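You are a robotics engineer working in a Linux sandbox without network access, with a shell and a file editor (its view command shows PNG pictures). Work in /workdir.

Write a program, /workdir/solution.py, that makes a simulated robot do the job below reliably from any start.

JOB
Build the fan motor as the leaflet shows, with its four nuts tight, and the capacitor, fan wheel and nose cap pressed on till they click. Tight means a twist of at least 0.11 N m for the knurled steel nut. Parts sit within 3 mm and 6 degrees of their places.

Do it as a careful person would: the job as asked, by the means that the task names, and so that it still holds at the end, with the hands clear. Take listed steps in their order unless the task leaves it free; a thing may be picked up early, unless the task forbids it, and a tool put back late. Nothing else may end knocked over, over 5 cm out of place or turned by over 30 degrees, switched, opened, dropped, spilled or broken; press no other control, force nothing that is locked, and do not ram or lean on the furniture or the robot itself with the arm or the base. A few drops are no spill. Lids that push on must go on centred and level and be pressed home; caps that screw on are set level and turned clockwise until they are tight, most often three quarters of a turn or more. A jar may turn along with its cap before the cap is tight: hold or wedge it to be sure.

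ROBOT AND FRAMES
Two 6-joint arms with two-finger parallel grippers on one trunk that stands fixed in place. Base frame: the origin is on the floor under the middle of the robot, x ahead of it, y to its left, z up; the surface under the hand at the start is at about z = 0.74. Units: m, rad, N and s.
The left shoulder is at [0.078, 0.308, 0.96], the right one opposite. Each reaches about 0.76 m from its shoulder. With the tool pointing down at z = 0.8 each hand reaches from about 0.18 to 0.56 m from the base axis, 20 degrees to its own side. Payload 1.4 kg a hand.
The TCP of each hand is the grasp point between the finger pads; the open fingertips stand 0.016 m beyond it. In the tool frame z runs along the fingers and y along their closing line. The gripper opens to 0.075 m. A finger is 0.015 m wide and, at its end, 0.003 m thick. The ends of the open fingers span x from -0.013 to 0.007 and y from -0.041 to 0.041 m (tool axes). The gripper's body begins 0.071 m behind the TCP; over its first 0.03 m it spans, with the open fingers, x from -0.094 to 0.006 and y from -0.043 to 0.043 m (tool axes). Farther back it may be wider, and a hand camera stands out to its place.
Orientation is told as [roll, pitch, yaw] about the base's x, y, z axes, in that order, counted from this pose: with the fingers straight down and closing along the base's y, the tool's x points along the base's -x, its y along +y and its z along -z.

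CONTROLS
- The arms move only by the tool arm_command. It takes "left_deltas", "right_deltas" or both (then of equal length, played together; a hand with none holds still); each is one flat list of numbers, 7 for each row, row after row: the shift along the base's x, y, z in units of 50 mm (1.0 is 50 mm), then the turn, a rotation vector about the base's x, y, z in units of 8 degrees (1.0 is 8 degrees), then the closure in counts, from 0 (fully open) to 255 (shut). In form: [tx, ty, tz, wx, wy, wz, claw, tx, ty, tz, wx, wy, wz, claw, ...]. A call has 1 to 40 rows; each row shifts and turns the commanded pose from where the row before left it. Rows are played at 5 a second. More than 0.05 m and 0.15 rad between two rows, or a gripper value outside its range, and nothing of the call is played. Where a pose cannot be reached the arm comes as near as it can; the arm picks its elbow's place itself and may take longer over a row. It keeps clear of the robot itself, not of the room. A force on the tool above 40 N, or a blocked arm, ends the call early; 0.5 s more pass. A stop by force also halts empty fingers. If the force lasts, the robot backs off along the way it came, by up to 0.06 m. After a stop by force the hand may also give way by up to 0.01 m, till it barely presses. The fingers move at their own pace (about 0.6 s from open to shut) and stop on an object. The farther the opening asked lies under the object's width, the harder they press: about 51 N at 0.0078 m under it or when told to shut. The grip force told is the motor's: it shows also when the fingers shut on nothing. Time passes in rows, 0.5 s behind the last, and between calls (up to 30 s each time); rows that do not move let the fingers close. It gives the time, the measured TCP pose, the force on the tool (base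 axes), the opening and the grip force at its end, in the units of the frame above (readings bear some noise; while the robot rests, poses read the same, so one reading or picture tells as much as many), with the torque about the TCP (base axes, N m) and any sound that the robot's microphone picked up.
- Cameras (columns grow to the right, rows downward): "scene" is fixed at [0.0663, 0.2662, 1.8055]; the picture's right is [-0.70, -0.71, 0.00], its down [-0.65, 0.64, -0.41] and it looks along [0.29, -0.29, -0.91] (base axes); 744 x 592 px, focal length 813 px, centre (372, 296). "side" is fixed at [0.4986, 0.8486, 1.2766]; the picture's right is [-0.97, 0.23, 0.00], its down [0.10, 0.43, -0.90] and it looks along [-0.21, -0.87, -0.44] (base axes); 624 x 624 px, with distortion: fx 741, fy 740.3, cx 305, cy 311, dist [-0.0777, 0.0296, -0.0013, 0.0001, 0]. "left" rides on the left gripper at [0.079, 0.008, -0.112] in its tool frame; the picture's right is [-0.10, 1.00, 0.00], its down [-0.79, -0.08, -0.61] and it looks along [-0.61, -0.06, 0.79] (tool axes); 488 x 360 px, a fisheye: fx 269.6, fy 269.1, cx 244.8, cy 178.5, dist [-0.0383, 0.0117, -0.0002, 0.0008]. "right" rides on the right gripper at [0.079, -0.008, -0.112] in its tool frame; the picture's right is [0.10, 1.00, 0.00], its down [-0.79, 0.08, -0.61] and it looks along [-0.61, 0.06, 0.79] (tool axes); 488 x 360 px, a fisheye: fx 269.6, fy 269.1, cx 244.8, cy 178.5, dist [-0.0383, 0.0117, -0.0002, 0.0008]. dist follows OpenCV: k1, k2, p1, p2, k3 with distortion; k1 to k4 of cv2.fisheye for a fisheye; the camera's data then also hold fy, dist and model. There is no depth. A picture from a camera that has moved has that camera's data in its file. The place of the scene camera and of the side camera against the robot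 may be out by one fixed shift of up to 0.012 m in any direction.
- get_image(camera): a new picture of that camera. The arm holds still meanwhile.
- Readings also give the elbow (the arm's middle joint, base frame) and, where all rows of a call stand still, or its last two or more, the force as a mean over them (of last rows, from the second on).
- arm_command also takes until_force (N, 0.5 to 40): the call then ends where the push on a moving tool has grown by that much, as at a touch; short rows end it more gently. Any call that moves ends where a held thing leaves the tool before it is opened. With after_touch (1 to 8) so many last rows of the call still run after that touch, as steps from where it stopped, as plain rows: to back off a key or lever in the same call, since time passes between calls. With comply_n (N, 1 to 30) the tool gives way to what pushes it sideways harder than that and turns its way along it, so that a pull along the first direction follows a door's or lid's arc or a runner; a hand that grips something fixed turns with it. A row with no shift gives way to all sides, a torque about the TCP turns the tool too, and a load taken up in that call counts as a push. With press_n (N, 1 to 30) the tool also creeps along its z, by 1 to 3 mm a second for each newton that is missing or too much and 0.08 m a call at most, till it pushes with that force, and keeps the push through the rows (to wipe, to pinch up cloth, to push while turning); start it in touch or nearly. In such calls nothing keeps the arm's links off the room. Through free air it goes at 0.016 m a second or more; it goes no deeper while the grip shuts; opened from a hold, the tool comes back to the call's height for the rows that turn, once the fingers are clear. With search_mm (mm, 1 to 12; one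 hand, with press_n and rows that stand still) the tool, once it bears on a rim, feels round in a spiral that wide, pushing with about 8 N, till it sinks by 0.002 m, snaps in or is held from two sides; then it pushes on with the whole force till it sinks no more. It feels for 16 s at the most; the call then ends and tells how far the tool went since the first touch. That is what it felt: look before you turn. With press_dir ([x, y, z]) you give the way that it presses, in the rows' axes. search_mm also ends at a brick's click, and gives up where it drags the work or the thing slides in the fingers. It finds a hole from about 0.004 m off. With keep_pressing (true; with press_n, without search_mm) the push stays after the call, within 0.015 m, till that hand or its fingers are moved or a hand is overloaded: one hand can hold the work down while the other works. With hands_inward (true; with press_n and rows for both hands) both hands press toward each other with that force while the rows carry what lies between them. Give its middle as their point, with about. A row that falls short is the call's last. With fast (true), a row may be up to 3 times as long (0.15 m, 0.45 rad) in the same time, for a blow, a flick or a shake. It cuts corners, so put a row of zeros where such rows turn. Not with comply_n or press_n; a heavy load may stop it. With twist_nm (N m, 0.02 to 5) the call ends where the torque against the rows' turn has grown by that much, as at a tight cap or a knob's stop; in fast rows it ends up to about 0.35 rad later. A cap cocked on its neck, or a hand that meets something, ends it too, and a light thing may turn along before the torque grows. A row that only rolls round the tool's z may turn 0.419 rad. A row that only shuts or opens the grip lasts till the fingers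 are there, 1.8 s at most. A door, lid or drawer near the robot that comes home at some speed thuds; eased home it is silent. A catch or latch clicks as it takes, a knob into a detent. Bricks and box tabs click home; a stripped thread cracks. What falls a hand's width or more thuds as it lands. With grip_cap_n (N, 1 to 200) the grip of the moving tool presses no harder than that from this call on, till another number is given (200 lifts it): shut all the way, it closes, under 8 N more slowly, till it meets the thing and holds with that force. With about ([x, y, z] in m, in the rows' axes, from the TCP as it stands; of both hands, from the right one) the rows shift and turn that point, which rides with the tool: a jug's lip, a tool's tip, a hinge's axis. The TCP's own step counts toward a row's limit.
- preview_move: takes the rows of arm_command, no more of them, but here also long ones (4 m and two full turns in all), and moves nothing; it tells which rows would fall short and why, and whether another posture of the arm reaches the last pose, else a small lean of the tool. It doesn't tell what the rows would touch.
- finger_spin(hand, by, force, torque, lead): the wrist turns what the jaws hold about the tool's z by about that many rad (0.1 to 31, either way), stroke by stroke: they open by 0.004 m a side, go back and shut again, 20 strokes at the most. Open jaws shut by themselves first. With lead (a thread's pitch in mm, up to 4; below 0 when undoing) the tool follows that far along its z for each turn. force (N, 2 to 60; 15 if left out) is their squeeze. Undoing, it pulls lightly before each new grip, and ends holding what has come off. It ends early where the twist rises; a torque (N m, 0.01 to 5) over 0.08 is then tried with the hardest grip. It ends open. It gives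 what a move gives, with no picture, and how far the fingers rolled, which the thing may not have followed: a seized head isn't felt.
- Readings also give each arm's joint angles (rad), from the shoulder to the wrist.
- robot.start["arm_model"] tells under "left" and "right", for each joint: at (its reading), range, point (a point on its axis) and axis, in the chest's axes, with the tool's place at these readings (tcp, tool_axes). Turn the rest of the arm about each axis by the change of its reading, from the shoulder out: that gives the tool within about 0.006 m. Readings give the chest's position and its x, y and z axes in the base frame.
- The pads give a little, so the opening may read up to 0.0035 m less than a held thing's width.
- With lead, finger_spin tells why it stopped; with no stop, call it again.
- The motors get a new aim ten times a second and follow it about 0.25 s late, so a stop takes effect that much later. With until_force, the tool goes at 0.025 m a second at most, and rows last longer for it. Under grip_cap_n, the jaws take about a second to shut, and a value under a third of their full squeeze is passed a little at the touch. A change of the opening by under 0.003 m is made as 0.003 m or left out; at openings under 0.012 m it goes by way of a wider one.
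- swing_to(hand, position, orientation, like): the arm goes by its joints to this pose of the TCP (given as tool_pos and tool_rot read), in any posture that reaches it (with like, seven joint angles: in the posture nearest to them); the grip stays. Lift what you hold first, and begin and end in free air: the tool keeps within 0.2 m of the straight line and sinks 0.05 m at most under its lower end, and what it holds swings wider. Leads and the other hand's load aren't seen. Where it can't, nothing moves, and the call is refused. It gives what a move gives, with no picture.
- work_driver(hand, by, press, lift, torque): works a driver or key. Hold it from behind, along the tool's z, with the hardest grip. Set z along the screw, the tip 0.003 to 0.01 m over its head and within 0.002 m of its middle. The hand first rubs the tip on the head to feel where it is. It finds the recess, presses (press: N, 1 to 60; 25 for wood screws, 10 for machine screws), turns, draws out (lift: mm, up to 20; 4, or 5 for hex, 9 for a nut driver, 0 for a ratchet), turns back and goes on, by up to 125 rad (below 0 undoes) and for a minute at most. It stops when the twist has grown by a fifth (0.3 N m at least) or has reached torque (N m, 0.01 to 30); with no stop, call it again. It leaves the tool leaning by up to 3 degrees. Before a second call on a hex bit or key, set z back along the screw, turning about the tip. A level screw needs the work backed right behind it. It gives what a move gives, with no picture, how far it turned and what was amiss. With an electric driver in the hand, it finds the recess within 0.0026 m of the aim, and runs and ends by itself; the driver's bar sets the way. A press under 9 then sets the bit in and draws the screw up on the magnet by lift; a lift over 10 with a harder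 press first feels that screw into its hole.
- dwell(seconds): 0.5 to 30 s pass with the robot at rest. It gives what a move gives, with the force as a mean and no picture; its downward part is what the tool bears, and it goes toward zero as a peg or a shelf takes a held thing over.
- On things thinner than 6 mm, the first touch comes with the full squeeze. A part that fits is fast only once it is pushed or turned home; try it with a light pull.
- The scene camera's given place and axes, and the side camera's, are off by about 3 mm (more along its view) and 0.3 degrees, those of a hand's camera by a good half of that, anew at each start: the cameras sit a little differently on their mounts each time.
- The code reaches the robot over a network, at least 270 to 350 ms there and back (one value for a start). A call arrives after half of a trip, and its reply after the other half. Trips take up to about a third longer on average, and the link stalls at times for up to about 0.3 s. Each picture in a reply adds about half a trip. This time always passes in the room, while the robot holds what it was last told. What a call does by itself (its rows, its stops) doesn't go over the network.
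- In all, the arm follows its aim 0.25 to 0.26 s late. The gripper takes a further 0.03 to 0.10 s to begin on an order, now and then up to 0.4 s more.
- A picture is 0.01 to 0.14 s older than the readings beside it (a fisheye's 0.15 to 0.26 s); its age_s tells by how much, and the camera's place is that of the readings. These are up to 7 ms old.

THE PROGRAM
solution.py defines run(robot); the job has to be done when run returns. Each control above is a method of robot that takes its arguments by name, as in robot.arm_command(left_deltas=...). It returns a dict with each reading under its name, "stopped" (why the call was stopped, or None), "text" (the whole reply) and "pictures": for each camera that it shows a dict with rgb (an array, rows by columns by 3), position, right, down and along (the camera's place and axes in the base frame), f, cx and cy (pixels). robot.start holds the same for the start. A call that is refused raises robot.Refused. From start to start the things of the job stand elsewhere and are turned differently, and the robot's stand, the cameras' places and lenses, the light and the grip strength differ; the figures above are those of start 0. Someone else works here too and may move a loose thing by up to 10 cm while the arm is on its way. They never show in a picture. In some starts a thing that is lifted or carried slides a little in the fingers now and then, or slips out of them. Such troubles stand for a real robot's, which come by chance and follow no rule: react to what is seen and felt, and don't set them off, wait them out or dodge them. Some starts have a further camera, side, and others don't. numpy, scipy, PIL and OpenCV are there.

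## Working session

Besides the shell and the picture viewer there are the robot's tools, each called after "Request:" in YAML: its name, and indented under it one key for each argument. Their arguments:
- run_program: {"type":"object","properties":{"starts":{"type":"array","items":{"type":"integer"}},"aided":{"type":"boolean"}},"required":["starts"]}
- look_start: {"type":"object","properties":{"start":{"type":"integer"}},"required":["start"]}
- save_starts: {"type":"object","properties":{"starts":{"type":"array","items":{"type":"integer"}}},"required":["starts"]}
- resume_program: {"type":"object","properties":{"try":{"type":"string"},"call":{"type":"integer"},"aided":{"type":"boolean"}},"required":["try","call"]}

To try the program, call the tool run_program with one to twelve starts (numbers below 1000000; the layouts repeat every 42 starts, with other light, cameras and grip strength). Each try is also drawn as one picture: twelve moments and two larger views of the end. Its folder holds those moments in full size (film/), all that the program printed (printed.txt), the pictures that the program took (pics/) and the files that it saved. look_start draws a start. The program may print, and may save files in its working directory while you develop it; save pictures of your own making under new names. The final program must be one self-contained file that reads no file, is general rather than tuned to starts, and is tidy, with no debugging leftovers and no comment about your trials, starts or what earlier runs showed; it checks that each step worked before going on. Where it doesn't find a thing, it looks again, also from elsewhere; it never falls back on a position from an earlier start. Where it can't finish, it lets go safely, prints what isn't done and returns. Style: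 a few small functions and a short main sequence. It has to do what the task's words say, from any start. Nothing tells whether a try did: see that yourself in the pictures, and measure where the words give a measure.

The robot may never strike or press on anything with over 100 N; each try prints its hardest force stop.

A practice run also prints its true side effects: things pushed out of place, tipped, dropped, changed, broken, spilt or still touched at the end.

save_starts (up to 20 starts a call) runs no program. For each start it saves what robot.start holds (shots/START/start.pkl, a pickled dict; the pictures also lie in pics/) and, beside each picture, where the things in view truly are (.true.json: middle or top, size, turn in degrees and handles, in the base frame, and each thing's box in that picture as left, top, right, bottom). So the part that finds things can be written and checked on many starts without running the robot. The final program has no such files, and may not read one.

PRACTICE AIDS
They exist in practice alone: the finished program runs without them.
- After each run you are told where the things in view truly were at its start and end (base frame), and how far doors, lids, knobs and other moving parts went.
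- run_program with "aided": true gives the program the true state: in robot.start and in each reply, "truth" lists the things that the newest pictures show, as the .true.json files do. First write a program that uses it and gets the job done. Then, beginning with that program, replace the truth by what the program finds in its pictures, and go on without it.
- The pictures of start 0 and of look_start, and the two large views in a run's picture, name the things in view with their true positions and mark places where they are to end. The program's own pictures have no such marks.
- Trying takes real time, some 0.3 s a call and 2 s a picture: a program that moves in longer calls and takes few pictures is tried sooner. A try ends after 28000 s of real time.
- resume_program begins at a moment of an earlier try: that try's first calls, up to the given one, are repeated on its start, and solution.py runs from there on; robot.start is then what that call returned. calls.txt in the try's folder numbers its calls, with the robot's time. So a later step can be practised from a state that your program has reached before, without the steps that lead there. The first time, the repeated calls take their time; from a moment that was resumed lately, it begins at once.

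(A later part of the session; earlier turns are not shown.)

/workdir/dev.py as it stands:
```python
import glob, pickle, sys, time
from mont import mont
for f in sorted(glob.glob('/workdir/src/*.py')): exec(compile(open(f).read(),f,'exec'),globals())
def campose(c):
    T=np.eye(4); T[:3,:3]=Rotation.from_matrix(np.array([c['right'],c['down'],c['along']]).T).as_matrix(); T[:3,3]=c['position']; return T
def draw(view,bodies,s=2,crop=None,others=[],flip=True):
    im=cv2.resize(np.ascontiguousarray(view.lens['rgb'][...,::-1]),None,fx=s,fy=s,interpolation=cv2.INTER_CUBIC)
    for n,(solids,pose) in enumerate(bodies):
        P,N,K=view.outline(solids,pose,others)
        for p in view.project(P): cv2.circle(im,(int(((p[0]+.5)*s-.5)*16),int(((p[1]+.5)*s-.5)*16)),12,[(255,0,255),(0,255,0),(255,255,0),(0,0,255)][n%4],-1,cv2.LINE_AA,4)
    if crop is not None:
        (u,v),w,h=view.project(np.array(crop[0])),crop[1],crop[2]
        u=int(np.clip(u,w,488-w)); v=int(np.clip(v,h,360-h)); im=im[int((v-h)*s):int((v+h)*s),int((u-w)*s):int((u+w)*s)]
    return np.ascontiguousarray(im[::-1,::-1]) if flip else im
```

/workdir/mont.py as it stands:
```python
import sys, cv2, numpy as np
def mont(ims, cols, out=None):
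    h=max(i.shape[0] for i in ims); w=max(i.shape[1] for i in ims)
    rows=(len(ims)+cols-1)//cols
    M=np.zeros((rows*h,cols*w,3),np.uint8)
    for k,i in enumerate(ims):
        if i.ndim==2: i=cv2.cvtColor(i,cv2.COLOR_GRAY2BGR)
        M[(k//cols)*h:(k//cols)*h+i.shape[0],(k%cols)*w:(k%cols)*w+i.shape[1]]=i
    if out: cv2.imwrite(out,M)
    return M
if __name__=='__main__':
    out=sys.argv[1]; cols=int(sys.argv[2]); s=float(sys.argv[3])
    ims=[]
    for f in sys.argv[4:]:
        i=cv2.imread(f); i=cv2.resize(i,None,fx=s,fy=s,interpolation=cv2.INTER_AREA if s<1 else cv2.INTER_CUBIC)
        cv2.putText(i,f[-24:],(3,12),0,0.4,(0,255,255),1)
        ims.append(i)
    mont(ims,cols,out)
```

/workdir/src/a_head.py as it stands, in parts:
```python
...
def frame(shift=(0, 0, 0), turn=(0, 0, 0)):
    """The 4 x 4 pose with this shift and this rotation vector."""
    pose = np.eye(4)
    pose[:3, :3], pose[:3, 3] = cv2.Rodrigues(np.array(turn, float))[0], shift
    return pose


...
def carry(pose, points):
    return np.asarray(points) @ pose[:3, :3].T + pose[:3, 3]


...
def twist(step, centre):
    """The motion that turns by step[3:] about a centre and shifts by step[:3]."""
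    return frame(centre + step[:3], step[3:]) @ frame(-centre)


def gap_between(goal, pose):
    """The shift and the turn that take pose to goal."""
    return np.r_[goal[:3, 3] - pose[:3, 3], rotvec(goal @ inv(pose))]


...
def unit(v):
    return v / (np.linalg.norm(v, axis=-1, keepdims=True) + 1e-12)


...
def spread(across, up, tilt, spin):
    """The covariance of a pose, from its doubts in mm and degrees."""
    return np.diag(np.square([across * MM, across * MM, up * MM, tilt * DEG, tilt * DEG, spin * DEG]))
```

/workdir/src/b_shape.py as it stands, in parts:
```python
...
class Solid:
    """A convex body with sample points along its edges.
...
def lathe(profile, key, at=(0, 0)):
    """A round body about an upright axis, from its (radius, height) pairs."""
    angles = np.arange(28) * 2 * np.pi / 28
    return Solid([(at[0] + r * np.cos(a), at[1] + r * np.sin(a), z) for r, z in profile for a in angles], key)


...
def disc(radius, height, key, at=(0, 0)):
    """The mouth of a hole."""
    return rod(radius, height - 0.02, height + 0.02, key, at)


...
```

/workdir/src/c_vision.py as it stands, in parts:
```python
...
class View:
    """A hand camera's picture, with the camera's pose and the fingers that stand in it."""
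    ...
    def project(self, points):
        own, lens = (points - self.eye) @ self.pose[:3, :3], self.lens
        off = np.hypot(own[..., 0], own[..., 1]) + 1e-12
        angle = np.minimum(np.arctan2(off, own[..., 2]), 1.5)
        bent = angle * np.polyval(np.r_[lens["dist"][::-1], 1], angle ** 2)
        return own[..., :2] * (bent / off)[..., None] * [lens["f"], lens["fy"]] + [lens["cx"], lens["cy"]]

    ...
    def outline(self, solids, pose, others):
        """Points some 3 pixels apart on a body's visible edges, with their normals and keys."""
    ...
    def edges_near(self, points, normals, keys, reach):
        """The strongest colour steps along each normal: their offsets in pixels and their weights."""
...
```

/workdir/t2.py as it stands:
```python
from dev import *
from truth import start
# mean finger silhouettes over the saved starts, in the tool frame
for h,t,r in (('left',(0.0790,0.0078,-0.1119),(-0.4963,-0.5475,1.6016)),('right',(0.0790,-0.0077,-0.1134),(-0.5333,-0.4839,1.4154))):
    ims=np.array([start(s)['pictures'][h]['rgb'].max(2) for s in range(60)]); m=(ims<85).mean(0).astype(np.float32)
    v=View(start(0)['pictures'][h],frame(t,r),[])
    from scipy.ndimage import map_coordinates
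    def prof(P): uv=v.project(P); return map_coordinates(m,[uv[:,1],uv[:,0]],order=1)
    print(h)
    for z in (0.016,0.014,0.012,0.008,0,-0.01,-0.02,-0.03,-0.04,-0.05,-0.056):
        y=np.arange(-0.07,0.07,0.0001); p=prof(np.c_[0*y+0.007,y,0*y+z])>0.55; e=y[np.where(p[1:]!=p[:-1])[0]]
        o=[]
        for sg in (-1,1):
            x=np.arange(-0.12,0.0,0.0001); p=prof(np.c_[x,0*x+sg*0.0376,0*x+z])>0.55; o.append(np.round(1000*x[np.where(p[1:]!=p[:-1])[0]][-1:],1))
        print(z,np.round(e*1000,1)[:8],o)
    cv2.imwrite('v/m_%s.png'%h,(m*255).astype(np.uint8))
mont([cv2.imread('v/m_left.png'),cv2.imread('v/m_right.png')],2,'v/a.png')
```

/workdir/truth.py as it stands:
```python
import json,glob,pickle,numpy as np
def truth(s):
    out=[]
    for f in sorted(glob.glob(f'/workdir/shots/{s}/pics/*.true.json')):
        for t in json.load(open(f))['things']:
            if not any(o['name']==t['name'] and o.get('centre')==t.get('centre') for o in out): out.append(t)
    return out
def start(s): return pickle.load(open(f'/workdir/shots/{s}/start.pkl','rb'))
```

```bash
cd /workdir && python3 -c "
import pickle,cv2,numpy as np
from mont import mont
P=pickle.load(open('runs/006_start0/pics.pkl','rb'))
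print([(i,p[0]) for i,p in enumerate(P)])
def crop(i,s=2.2,w=110,h=90,c=(244,150)):
    im=P[i][1]['rgb'][...,::-1]
    im=im[max(0,c[1]-h):c[1]+h,c[0]-w:c[0]+w][::-1,::-1]
    im=cv2.resize(im,None,fx=s,fy=s,interpolation=cv2.INTER_CUBIC); cv2.putText(im,str(i)+P[i][0],(3,14),0,0.5,(0,255,255),1); return im
idx=[i for i,p in enumerate(P) if p[0] in('plate','fan','core','rotor')]
mont([crop(i) for i in idx],3,'v/a.png')
"
```

```text
[(0, 'base'), (1, 'base'), (2, 'base'), (3, 'base'), (4, 'base'), (5, 'base'), (6, 'base'), (7, 'base'), (8, 'base'), (9, 'base'), (10, 'base'), (11, 'leaf'), (12, 'leaf'), (13, 'leaf'), (14, 'leaf'), (15, 'leaf'), (16, 'leaf'), (17, 'leaf'), (18, 'leaf'), (19, 'leaf'), (20, 'plate'), (21, 'fan'), (22, 'plate'), (23, 'fan'), (24, 'plate'), (25, 'fan'), (26, 'nose'), (27, 'nose'), (28, 'nose'), (29, 'nut'), (30, 'nut'), (31, 'nut'), (32, 'cap'), (33, 'cap'), (34, 'cap'), (35, 'base'), (36, 'base'), (37, 'base'), (38, 'base'), (39, 'base'), (40, 'base'), (41, 'base'), (42, 'core'), (43, 'felt'), (44, 'core'), (45, 'felt'), (46, 'core'), (47, 'felt'), (48, 'rotor'), (49, 'rotor')]
```

View /workdir/v/a.png

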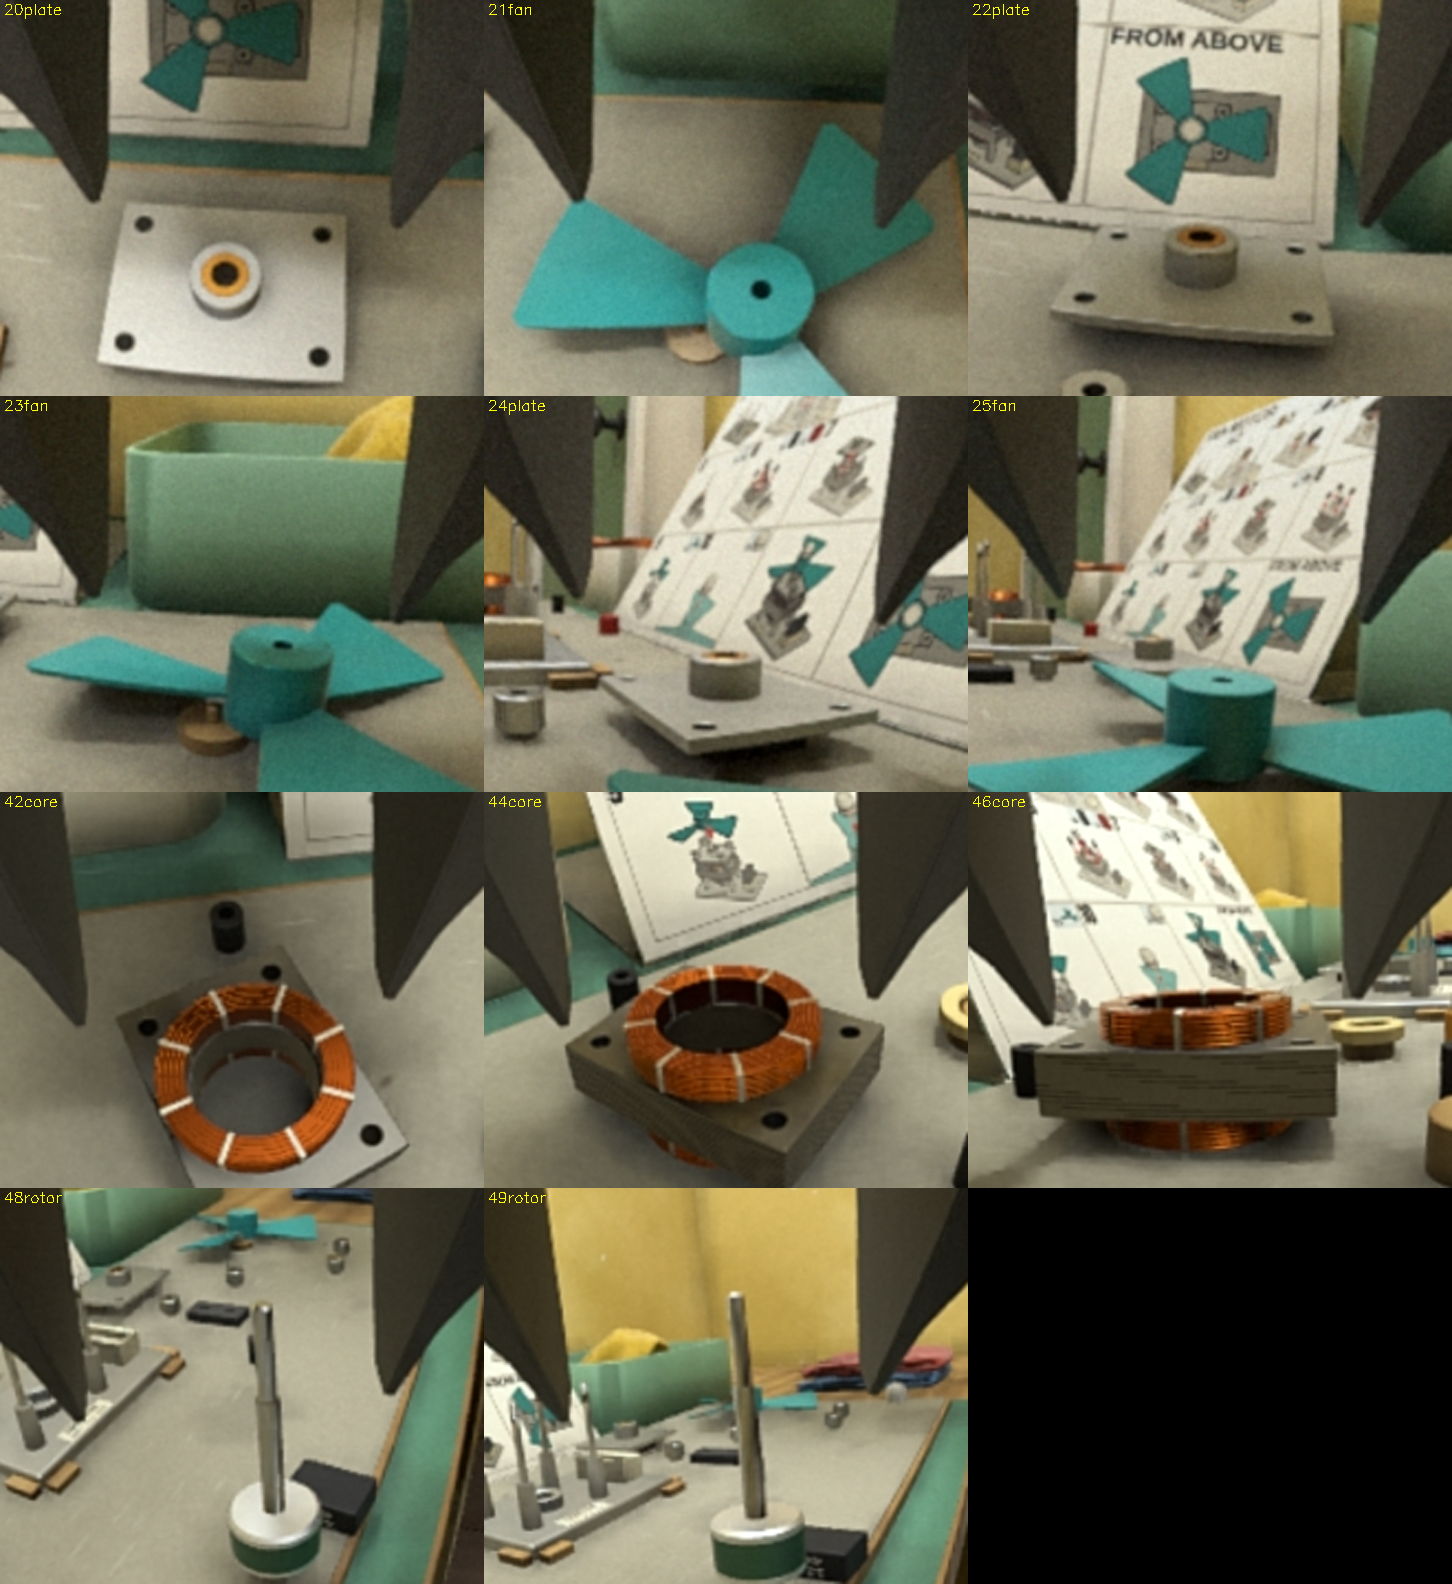

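```bash
cd /workdir && python3 -c "
import pickle,cv2,numpy as np
from mont import mont
P=pickle.load(open('runs/006_start0/pics.pkl','rb'))
def crop(i,s=3,w=80,h=60,c=(244,150)):
    im=P[i][1]['rgb'][...,::-1]
    im=im[max(0,c[1]-h):c[1]+h,c[0]-w:c[0]+w][::-1,::-1]
    im=cv2.resize(im,None,fx=s,fy=s,interpolation=cv2.INTER_CUBIC); cv2.putText(im,str(i)+P[i][0],(3,14),0,0.5,(0,255,255),1); return im
idx=[i for i,p in enumerate(P) if p[0] in('nose','nut','cap','felt')]
mont([crop(i,c=(240,135)) for i in idx],3,'v/a.png')
"
```

```text
(no output)
```

View /workdir/v/a.png

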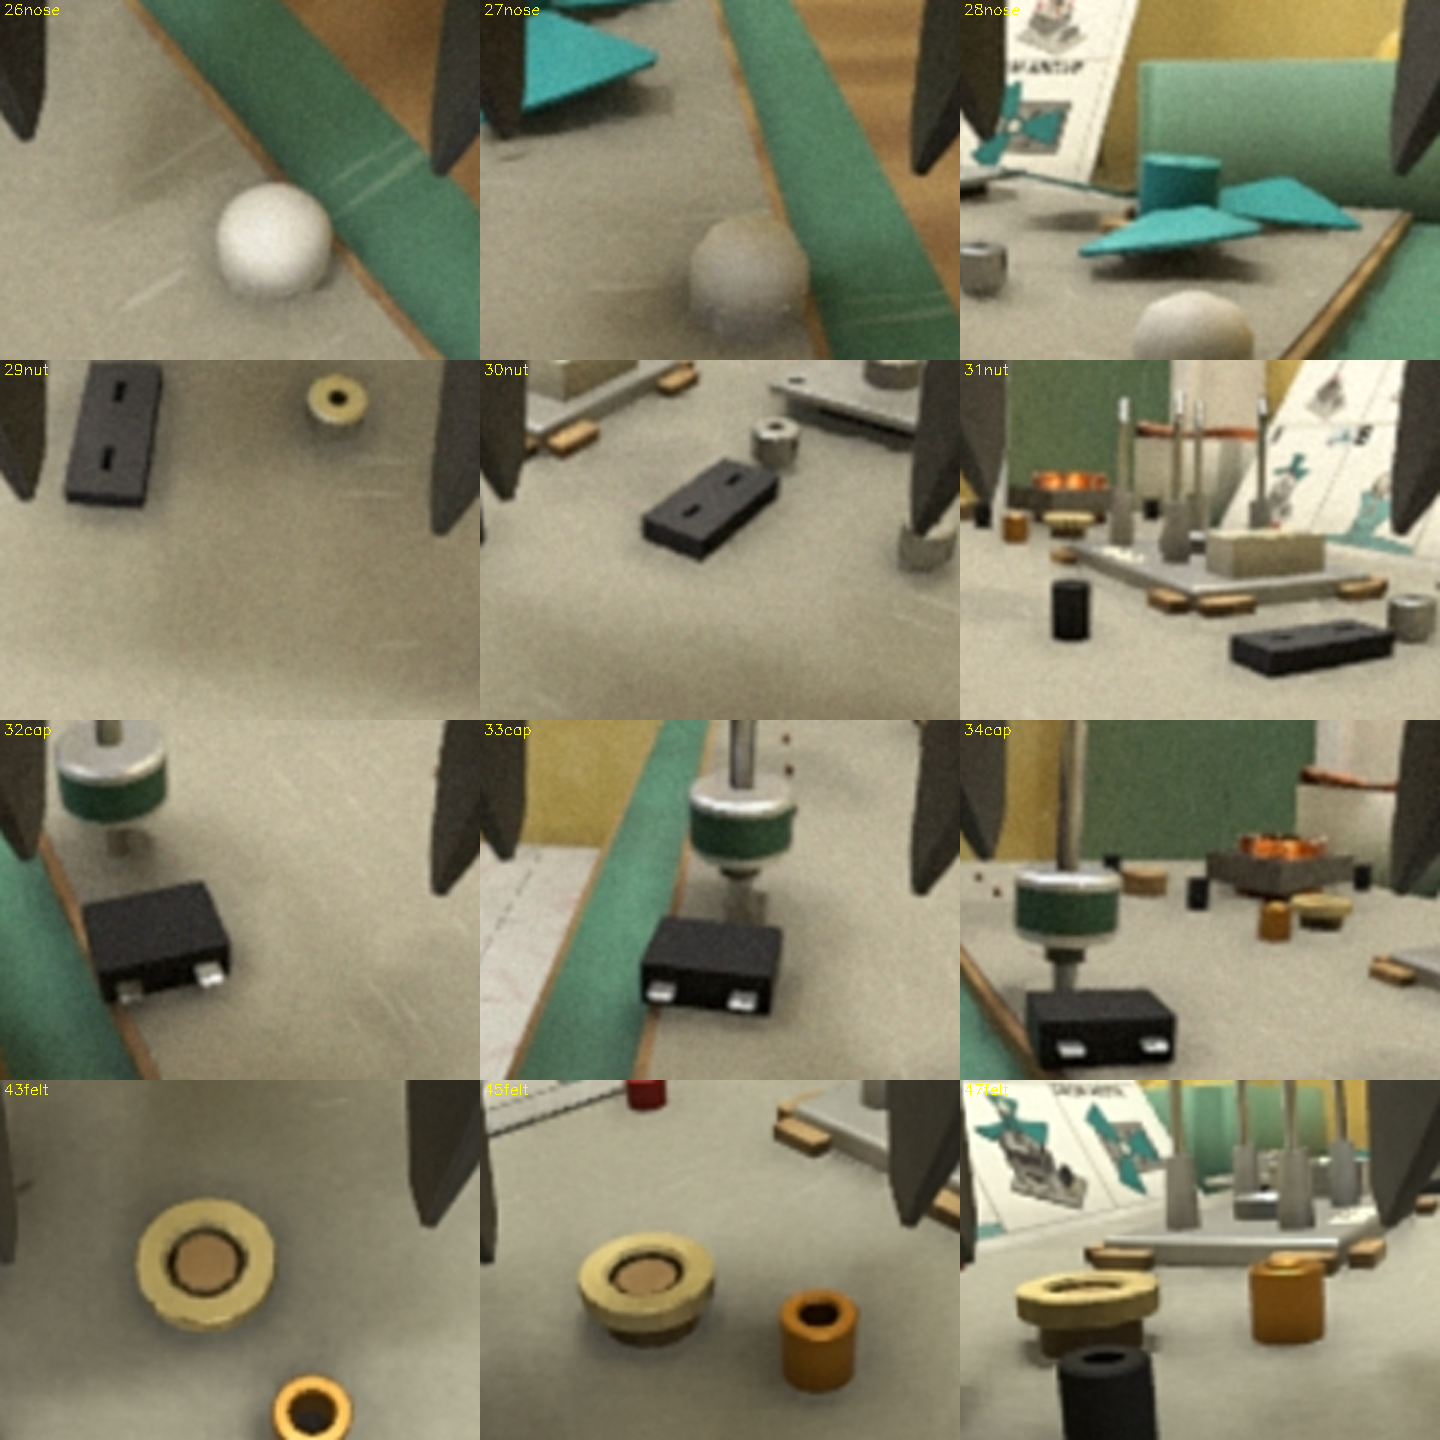

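```bash
cd /workdir && mkdir -p old && mv t1.py t2.py old/ 2>/dev/null; cat > models.py <<'EOF'
# parametrised models for measuring
from dev import *
from types import SimpleNamespace as NS
def fingers(gap):
    prof=[(7,16,3),(-6,16,3),(7,0,5),(-20,0,5),(7,-10,6.5),(-29,-10,6.5),(7,-56,24),(-45,-28,13),(-65,-42,19),(-94,-48,22),(-94,-71,24),(7,-71,24)]
    out=[]
    for s in (-1,1):
        for part in (prof[:8],prof[6:]+[(7,-28,13)]):
            out.append(Solid([(x,s*(gap/2+k*t),z) for x,z,t in part for k in (0,1)],DARK))
    return out
MOUNT={'left':frame((0.0790,0.0078,-0.1119),(-0.4963,-0.5475,1.6016)),'right':frame((0.0790,-0.0077,-0.1134),(-0.5333,-0.4839,1.4154))}
GB=dict(mx0=-194.2,mx1=113.1,my0=-408.1,my1=389.8,kg=0.9,kw=7.5,kl=19.6,ko=1.4,kz=5.5,bx=42.5,by0=-86.6,by1=51.9,bz=9.9,
 pr=5.7,pr2=5.7,pz=34.7,sr=2.2,sz=82.3,er=12.9,ei=8.8,ez=16.8,cx=21.4,cy0=-79.9,cy1=-57.8,cz=24.7,cw=2.4,lx0=-40.3,lx1=-29.5,ly=20,
 hx=-40,hy=-155.5,hl=21.5,hw=10.5,hz=7.5,wx=-60.5,wy=250.4,wr=13.8,wz=13.5,fx=-10,fy=140,fr=11,dx=10,dy=-318,dr=12,dz=5)
def bench(g):
    g=NS(**g); W=[box((g.mx0,g.mx1),(g.my0,g.my1),(-11,0),NOT_GREEN)]
    for s in (-1,1):
        for y,t in ((g.by0,-1),(g.by1,1)):
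            W.append(box((s*(g.bx+g.kg),s*(g.bx+g.kg+g.kw)),(y-t*g.ko,y-t*(g.ko+g.kl)),(0,g.kz),WOOD))
            W.append(box((s*(g.bx-g.ko),s*(g.bx-g.ko-g.kl)),(y+t*g.kg,y+t*(g.kg+g.kw)),(0,g.kz),WOOD))
    W+=[box((g.hx-g.hl,g.hx+g.hl),(g.hy-g.hw,g.hy+g.hw),(0,g.hz),DARK),rod(g.wr,0,g.wz,WOOD,(g.wx,g.wy)),rod(g.fr,0,8,WOOD,(g.fx,g.fy)),rod(g.dr,0,g.dz,WOOD,(g.dx,g.dy))]
    W+=[box((-g.bx,g.bx),(g.by0,g.by1),(0,g.bz),PLAIN),rod(g.er,g.bz,g.ez,PLAIN),disc(g.ei,g.ez,PLAIN),box((-g.cx,g.cx),(g.cy0,g.cy1),(g.bz,g.cz),PLAIN),box((g.lx0,g.lx1),(-g.ly,g.ly),(g.bz-.02,g.bz+.02),LIGHT)]
    for at in itertools.product((-21,21),(-30,30)):
        W+=[lathe([(g.pr,g.bz),(g.pr2,g.pz)],PLAIN,at),rod(g.sr,g.pz,g.sz,PLAIN,at)]
    W+=[rod(15.5,8,14,PLAIN,(g.fx,g.fy)),box((31,89),(-208,-132),(10,13.3),PLAIN)]
    return W
def mkview(pic,side,gap,pose):
    return View(pic,pose,[(fingers(gap*1000),inv(MOUNT[side]))])
EOF
cat > t1.py <<'EOF'
from models import *
P=pickle.load(open('runs/006_start0/pics.pkl','rb')); g,pose=pickle.load(open('ba0.pkl','rb'))
B=frame((0.439,-0.01,0.751)); W=bench(GB); ims=[]; out={}
for i,p in enumerate(P):
    if p[0]=='leaf': continue
    T=inv(B)@campose(p[1]); v=mkview(p[1],p[6],0.0752,T); t=time.time()
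    f=Fit([v],W,np.eye(4),spread(8,8,2.5,2.5),centre=T[:3,3]+0.14*T[:3,2],tries=600)
    v.pose=inv(f.pose)@T; out[i]=v.pose
    d=''
    if i in pose:
        To=np.eye(4); To[:3,:3],To[:3,3]=pose[i]; e=gap_between(v.pose@frame((0,0,.14)),To@frame((0,0,.14))); d=np.r_[e[:3]/MM,e[3:]/DEG].round(1)
    print(i,p[0],p[6],'q %.2f n %d t %.2f'%(f.quality,f.count,time.time()-t),np.r_[f.step[:3]/MM,f.step[3:]/DEG].round(1),d)
    if i in (0,7,30,37): ims.append(draw(v,[(W,np.eye(4))],1.6))
mont(ims,2,'v/a.png'); pickle.dump(out,open('poses6.pkl','wb'))
EOF
python3 t1.py
```

```text
0 base right q 0.42 n 1136 t 0.41 [ 2.5  6.9  3.9  0.4 -3.1  0.5] [-0.3  0.  -0.  -0.   0.1  0. ]
1 base right q 0.36 n 1047 t 0.15 [ 3.2  8.4  4.3  0.3 -3.2  0.4] [-0.2 -0.3 -1.5  0.5 -0.4  0.3]
2 base right q 0.41 n 870 t 0.12 [ 2.8  8.4  4.2  0.6 -3.5  0.5] [ 0.1  0.4 -0.2 -0.   0.1 -0. ]
3 base right q 0.44 n 832 t 0.12 [ 1.4 11.6  4.7  0.6 -3.8  1. ] [-0.2  0.2 -0.3  0.1 -0.1 -0.1]
4 base right q 0.41 n 962 t 0.14 [ 1.7 10.7  5.2  0.6 -4.1  0.9] [ 1.8 -2.8 -1.7  2.1  1.6 -0.3]
5 base right q 0.38 n 1043 t 0.16 [-0.8  7.9  4.5  0.7 -3.1  1.2] [ 0.2  0.3  0.  -0.1  0.2 -0.1]
6 base right q 0.39 n 966 t 0.15 [-0.6  6.1  2.6  0.6 -3.   1. ] [-0.5  0.4 -0.2 -0.1 -0.1 -0.1]
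7 base right q 0.40 n 1089 t 0.16 [ 3.5  8.3  9.4  0.2 -2.5 -0.4] [ 1.5  0.6 -2.6  0.6 -0.5  0.6]
8 base right q 0.45 n 1107 t 0.16 [ 0.7  8.5  8.9  0.7 -2.5 -0.7] [ 0.8 -0.   0.2  0.   0.5  0. ]
9 base right q 0.37 n 978 t 0.14 [ 4.6 10.4  8.3 -0.3 -2.8 -0.7] [-2.7 -2.7  1.2  0.4 -2.   0.4]
10 base right q 0.43 n 1036 t 0.15 [ 1.7  7.7 13.1  0.7 -2.6 -1.3] [-0.2 -0.1 -0.2  0.1 -0.3  0. ]
20 plate right q 0.44 n 803 t 0.12 [ 2.4  4.2  0.2 -1.3 -2.7  1. ] [ 0.3 -1.2 -0.9  0.3 -0.1  0.2]
21 fan right q 0.50 n 442 t 0.08 [ 1.5 -3.1  0.7 -2.3 -2.1  1.1] [-0.5  0.1 -0.  -0.  -0.1 -0. ]
22 plate right q 0.43 n 737 t 0.12 [ 2.4  2.5  8.5 -0.7 -2.6 -0.6] [ 8.   2.8 -6.1  1.6 -0.8  4. ]
23 fan right q 0.45 n 355 t 0.07 [ 0.7 -3.6  7.6 -2.3 -2.4 -0.4] [ 0.9  2.   0.7 -0.6  0.4 -0.3]
24 plate right q 0.49 n 638 t 0.11 [ 2.9  2.8  3.7 -1.6 -3.4 -0.2] [ 0.3  0.2 -0.3  0.1  0.2  0.1]
25 fan right q 0.31 n 500 t 0.09 [ 0.2  2.8 -1.8 -3.6 -2.4  0.6] [-1.8 -5.3 -0.7  0.2  0.1 -0.2]
26 nose right q 0.42 n 146 t 0.04 [-1.3 -5.9  8.4 -3.8  0.9  0.5] 
27 nose right q 0.43 n 275 t 0.06 [-1.9 -9.1  8.1 -3.7 -1.2  0.1] 
28 nose right q 0.38 n 555 t 0.09 [-5.2 -8.   2.5 -4.5 -0.4 -0.4] 
29 nut right q 0.48 n 718 t 0.12 [ 1.9  1.  -0.1 -0.9 -2.3  0.9] [ 0.4 -0.2 -0.3 -0.   0.   0.1]
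30 nut right q 0.39 n 523 t 0.10 [ 4.3  2.8  6.5 -0.9 -2.6  0.2] [-1.1  0.2  0.8 -0.3  0.1 -0.3]
31 nut right q 0.50 n 665 t 0.11 [ 3.3  0.5  3.3 -2.  -3.  -0.3] [ 0.   0.5  0.1 -0.2 -0.  -0. ]
32 cap right q 0.43 n 634 t 0.12 [ 0.7 14.1  5.1  1.1 -3.3  0.1] [ 2.1  0.1  2.2  0.1  1.1 -0.1]
33 cap right q 0.47 n 721 t 0.12 [ 2.8 13.1  7.4  1.  -2.8  0.1] [ 0.1 -0.1 -0.1 -0.1  0.1 -0. ]
34 cap right q 0.43 n 691 t 0.11 [-0.5 12.2 14.7  1.1 -2.2 -1.2] [ 2.9 -0.1 -3.2  0.2 -0.6  0.5]
35 base left q 0.41 n 1141 t 0.20 [-1.8 -5.3  4.1 -4.4 -1.   0.9] [-0.8 -0.   0.2  0.1  0.   0.1]
36 base left q 0.38 n 1003 t 0.38 [-1.7 -4.8  3.9 -4.4 -1.1  0.9] [-0.2  0.6  0.9  0.1  0.3  0. ]
37 base left q 0.42 n 980 t 0.16 [-1.2 -4.4  4.9 -4.1 -1.1  1.1] [-0.5  0.4 -0.1 -0.1 -0.2 -0. ]
38 base left q 0.42 n 934 t 0.16 [-1.7 -7.   4.2 -3.9 -1.3  1. ] [ 0.3  0.8 -0.2 -0.3  0.   0.1]
39 base left q 0.42 n 1055 t 0.16 [-3.  -6.1  3.4 -4.4 -0.9  1.2] [ 0.   0.1 -0.4  0.1  0.   0. ]
40 base left q 0.42 n 999 t 0.16 [-2.  -5.1  8.6 -4.  -0.2 -0.1] [-3.6  1.   1.3  0.1 -1.9  0.2]
41 base left q 0.46 n 1004 t 0.16 [-5.4 -4.6 10.5 -4.1 -1.2 -0.7] [ 0.  -0.1  2.9  0.9 -0.9 -0.8]
42 core left q 0.57 n 388 t 0.08 [-2.2  0.2 -1.7 -2.4 -2.8  1.6] [ 0.6  0.3 -0.1 -0.2  0.3 -0.2]
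43 felt left q 0.50 n 876 t 0.15 [-2.1 -3.   0.1 -3.3 -1.5  1.6] [-0.1  0.2 -0.4 -0.   0.  -0.1]
44 core left q 0.49 n 717 t 0.12 [ 0.7  1.2  4.3 -2.5 -2.   0.4] [-0.1 -0.1 -0.2 -0.  -0.1  0. ]
45 felt left q 0.41 n 521 t 0.11 [-0.7 -3.6  5.3 -3.5 -1.3  0.6] [-0.2  0.   0.3  0.1  0.2  0. ]
46 core left q 0.36 n 464 t 0.09 [-0.8  5.4  5.5 -1.4 -2.3  0. ] [ 0.1  0.3  0.1  0.1  0.  -0. ]
47 felt left q 0.41 n 682 t 0.12 [-0.4 -0.7  6.9 -2.5 -2.4 -0.6] [-0.5  0.5  0.2  0.1 -0.1  0.1]
48 rotor left q 0.46 n 610 t 0.11 [-2.9 -7.4 12.  -4.1  0.9  0.5] [ 0.2  0.4 -3.1 -0.2 -0.7 -0.2]
49 rotor left q 0.43 n 669 t 0.11 [-6.4 -4.4 12.5 -3.8 -1.  -0.4] [-0.3  0.1 -0.4  0.1 -0.2 -0. ]
```

View /workdir/v/a.png

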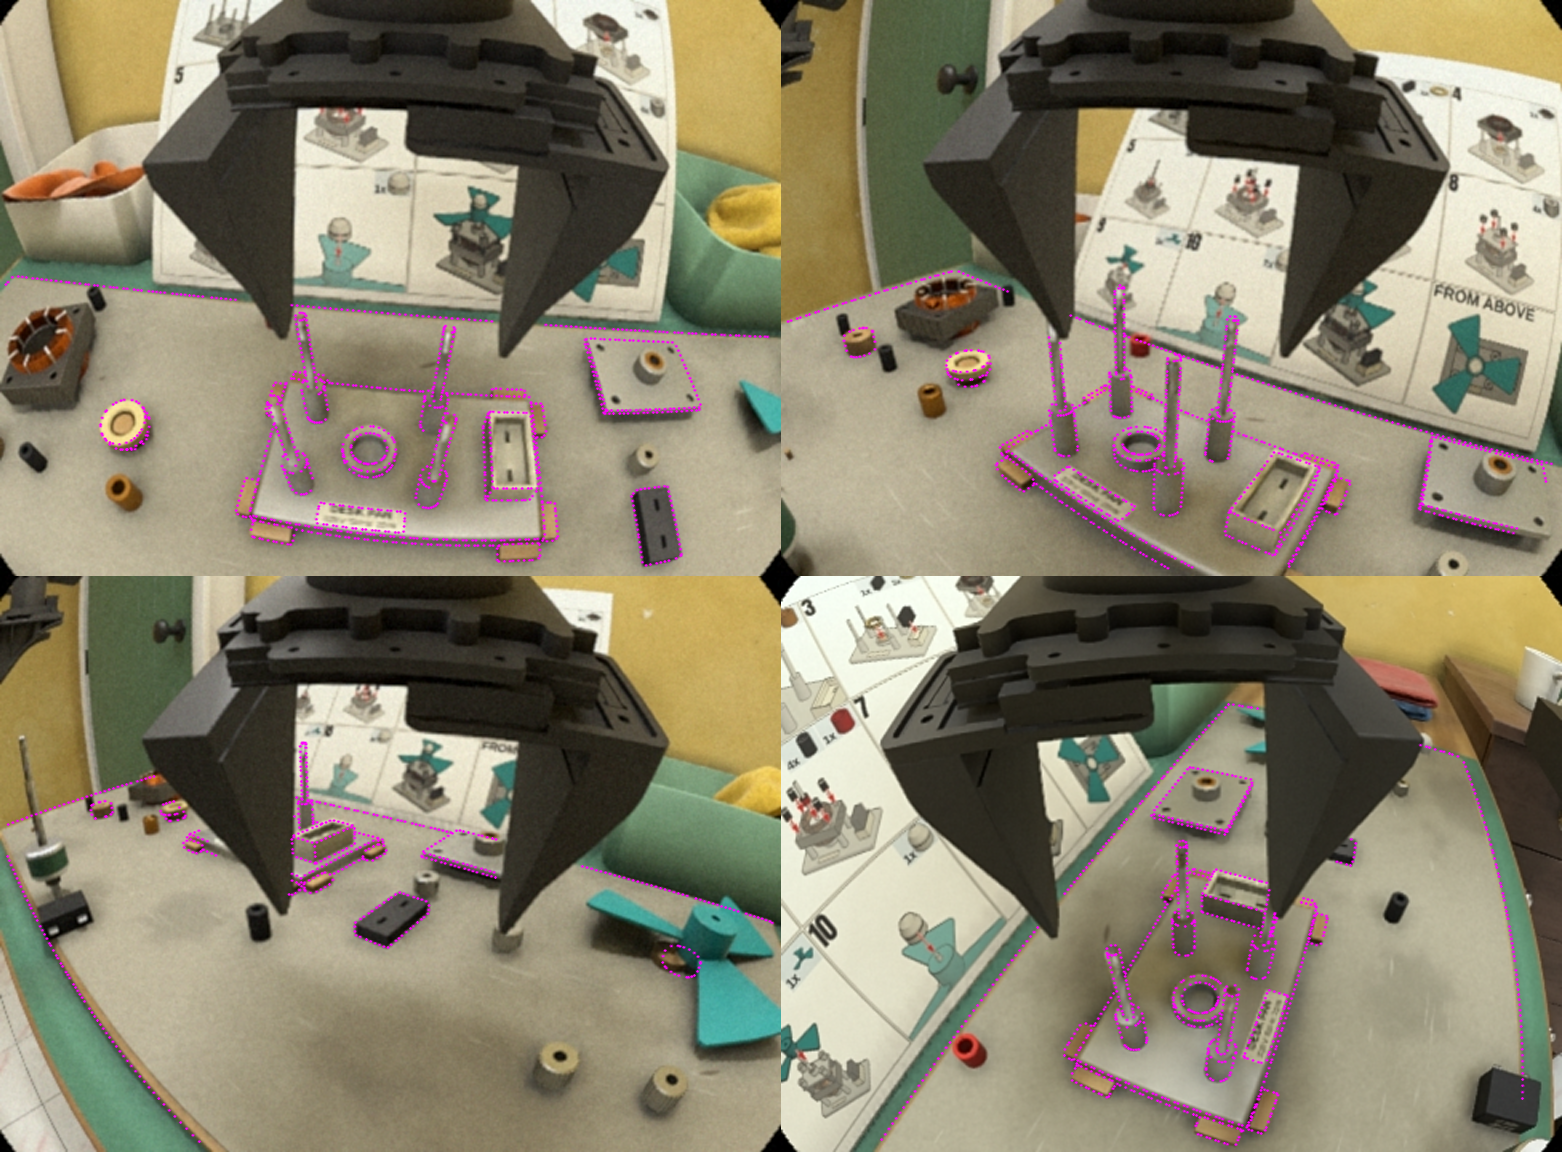

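```bash
cd /workdir && cat > ba.py <<'EOF'
from models import *
import dev
from scipy.spatial import cKDTree
RealSolid=dev.Solid
class Spec:
    def __init__(s,corners,key): s.corners=np.array(corners,float)*MM; s.key=key
def corners(model,g):
    import models
    dev.Solid=models.Solid=globals()['Solid']=Spec
    try: return np.vstack([s.corners for s in model(g)])
    finally: dev.Solid=models.Solid=globals()['Solid']=RealSolid
def moved(solids,T): return [dev.Solid(carry(T,s.corners)/MM,s.key) for s in solids]
def bary(W):
    "for every edge sample: corner a, corner b, fraction"
    out=[];o=0
    for s in W:
        p,d=s.edges[:,0],unit(s.edges[:,1])
        rel=s.corners[None]-p[:,None]; al=(rel*d[:,None]).sum(2); off=np.linalg.norm(rel-al[...,None]*d[:,None],axis=2)<1e-7
        a=np.where(off&(al<0),al,-9).argmax(1); b=np.where(off&(al>0),al,9).argmin(1); n=np.arange(len(p))
        out.append(np.c_[a+o,b+o,-al[n,a]/(al[n,b]-al[n,a])]); o+=len(s.corners)
    return np.vstack(out)
def adjust(model,g,free,views,widths,sig=2.0,posesig=(3,1.),verbose=True,g0=None):
    g=dict(g); g0=dict(g0 or g)
    for width in widths:
        W=model(g); C=corners(model,g); Bc=bary(W); tree=cKDTree(np.vstack([s.edges[:,0] for s in W]))
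        D=np.stack([(corners(model,{**g,k:g[k]+0.01})-C)/0.01 for k in free],-1)
        H=np.eye(len(free))/sig**2; b=-np.array([g[k]-g0[k] for k in free])/sig**2; keep=[]; Q=[]
        for v in views:
            P,N,K=v.outline(W,np.eye(4),[])
            if len(P)<10: keep.append(None); continue
            off,w=v.edges_near(P,N,K,int(3*width+2)); m=w*np.exp(-.5*(off/width)**2); tot=m.sum(1)+0.3
            wt=m.sum(1)/tot/width**2*0.3; r=(m*off).sum(1)/(m.sum(1)+1e-9); Q.append(np.minimum(m.sum(1),1).mean())
            px=v.project(P); sl=np.stack([((v.project(P+1e-5*a)-px)*N).sum(1)/1e-5 for a in np.eye(3)],1)
            c=v.eye+0.14*v.pose[:3,2]; A=np.c_[sl,np.cross(P-c,sl)]
            i=tree.query(P)[1]; a_,b_,f=Bc[i,0].astype(int),Bc[i,1].astype(int),Bc[i,2][:,None,None]
            G=np.einsum('nj,njk->nk',sl,D[a_]*(1-f)+D[b_]*f)
            Haa=A.T@(A*wt[:,None])+inv(spread(posesig[0],posesig[0],posesig[1],posesig[1])); Hag=A.T@(G*wt[:,None]); ba=A.T@(wt*r)
            H+=G.T@(G*wt[:,None])-Hag.T@np.linalg.solve(Haa,Hag); b+=G.T@(wt*r)-Hag.T@np.linalg.solve(Haa,ba); keep.append((Haa,Hag,ba,c))
        d=np.linalg.solve(H,b)
        for k,x in zip(free,d): g[k]+=x
        for v,k in zip(views,keep):
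            if k: v.pose=inv(twist(np.linalg.solve(k[0],k[2]-k[1]@d),k[3]))@v.pose
        if verbose: print('width',width,'q %.3f'%np.mean(Q),'max step %.2f'%abs(d).max(),flush=True)
    sd=np.sqrt(np.diag(inv(H)))
    print(' '.join('%s=%.2f(%.2f)'%(k,g[k],s) for k,s in zip(free,sd)))
    return g
EOF
cat > t2.py <<'EOF'
from ba import *
P=pickle.load(open('runs/006_start0/pics.pkl','rb')); poses=pickle.load(open('poses6.pkl','rb'))
idx=[i for i in poses if i not in (26,27,21,23,25,7,9,22,34,40,41)]
V=[mkview(P[i][1],P[i][6],0.0752,poses[i]) for i in idx]
free=[k for k in GB if k not in ('fx','fy')]
g=adjust(bench,GB,free,V,[2.5,2.5,2,2,2,1.5,1.5,1.2,1.2,1,1,1,.8,.8,.8,.7,.7,.7])
pickle.dump((g,{i:v.pose for i,v in zip(idx,V)}),open('ba1.pkl','wb'))
W=bench(g)
mont([draw(V[idx.index(i)],[(W,np.eye(4))],1.6) for i in (0,8,30,37)],2,'v/a.png')
EOF
time python3 t2.py
```

```text
width 2.5 q 0.752 max step 1.21
width 2.5 q 0.766 max step 0.53
width 2 q 0.731 max step 0.56
width 2 q 0.732 max step 0.40
width 2 q 0.733 max step 0.42
width 1.5 q 0.674 max step 0.48
width 1.5 q 0.679 max step 0.18
width 1.2 q 0.630 max step 0.27
width 1.2 q 0.634 max step 0.25
width 1 q 0.594 max step 0.31
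width 1 q 0.596 max step 0.22
width 1 q 0.598 max step 0.18
width 0.8 q 0.550 max step 0.21
width 0.8 q 0.552 max step 0.17
width 0.8 q 0.556 max step 1.56
width 0.7 q 0.520 max step 0.18
width 0.7 q 0.520 max step 0.12
width 0.7 q 0.522 max step 0.16
mx0=-194.48(0.17) mx1=113.61(0.10) my0=-406.35(0.59) my1=387.86(0.53) kg=1.63(0.10) kw=7.98(0.12) kl=18.76(0.13) ko=0.31(0.09) kz=6.64(0.10) bx=40.79(0.04) by0=-84.55(0.08) by1=50.57(0.06) bz=9.20(0.06) pr=5.85(0.05) pr2=5.22(0.04) pz=36.17(0.10) sr=2.12(0.02) sz=82.40(0.12) er=13.04(0.05) ei=9.04(0.06) ez=17.35(0.10) cx=21.42(0.06) cy0=-78.42(0.08) cy1=-57.46(0.07) cz=26.02(0.09) cw=2.40(2.00) lx0=-40.53(0.08) lx1=-27.39(0.11) ly=20.11(0.12) hx=-40.05(0.15) hy=-155.27(0.14) hl=21.47(0.13) hw=10.56(0.12) hz=7.42(0.17) wx=-60.46(0.19) wy=250.44(0.24) wr=13.91(0.11) wz=14.38(0.21) fr=10.74(0.20) dx=10.78(0.78) dy=-316.17(0.75) dr=11.54(0.69) dz=4.13(0.89)
real	0m18.735s
user	0m31.612s
sys	0m0.475s
```

```bash
cd /workdir && cat > t3.py <<'EOF'
from ba import *
P=pickle.load(open('runs/006_start0/pics.pkl','rb')); g,poses=pickle.load(open('ba1.pkl','rb'))
W=bench(g)
mont([draw(mkview(P[i][1],P[i][6],0.0752,poses[i]),[(W,np.eye(4))],4,((0,-.015,.025),100,75)) for i in (1,10,35,38)],2,'v/a.png')
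EOF
time python3 t3.py
```

```text
real	0m0.866s
user	0m0.926s
sys	0m0.167s
```

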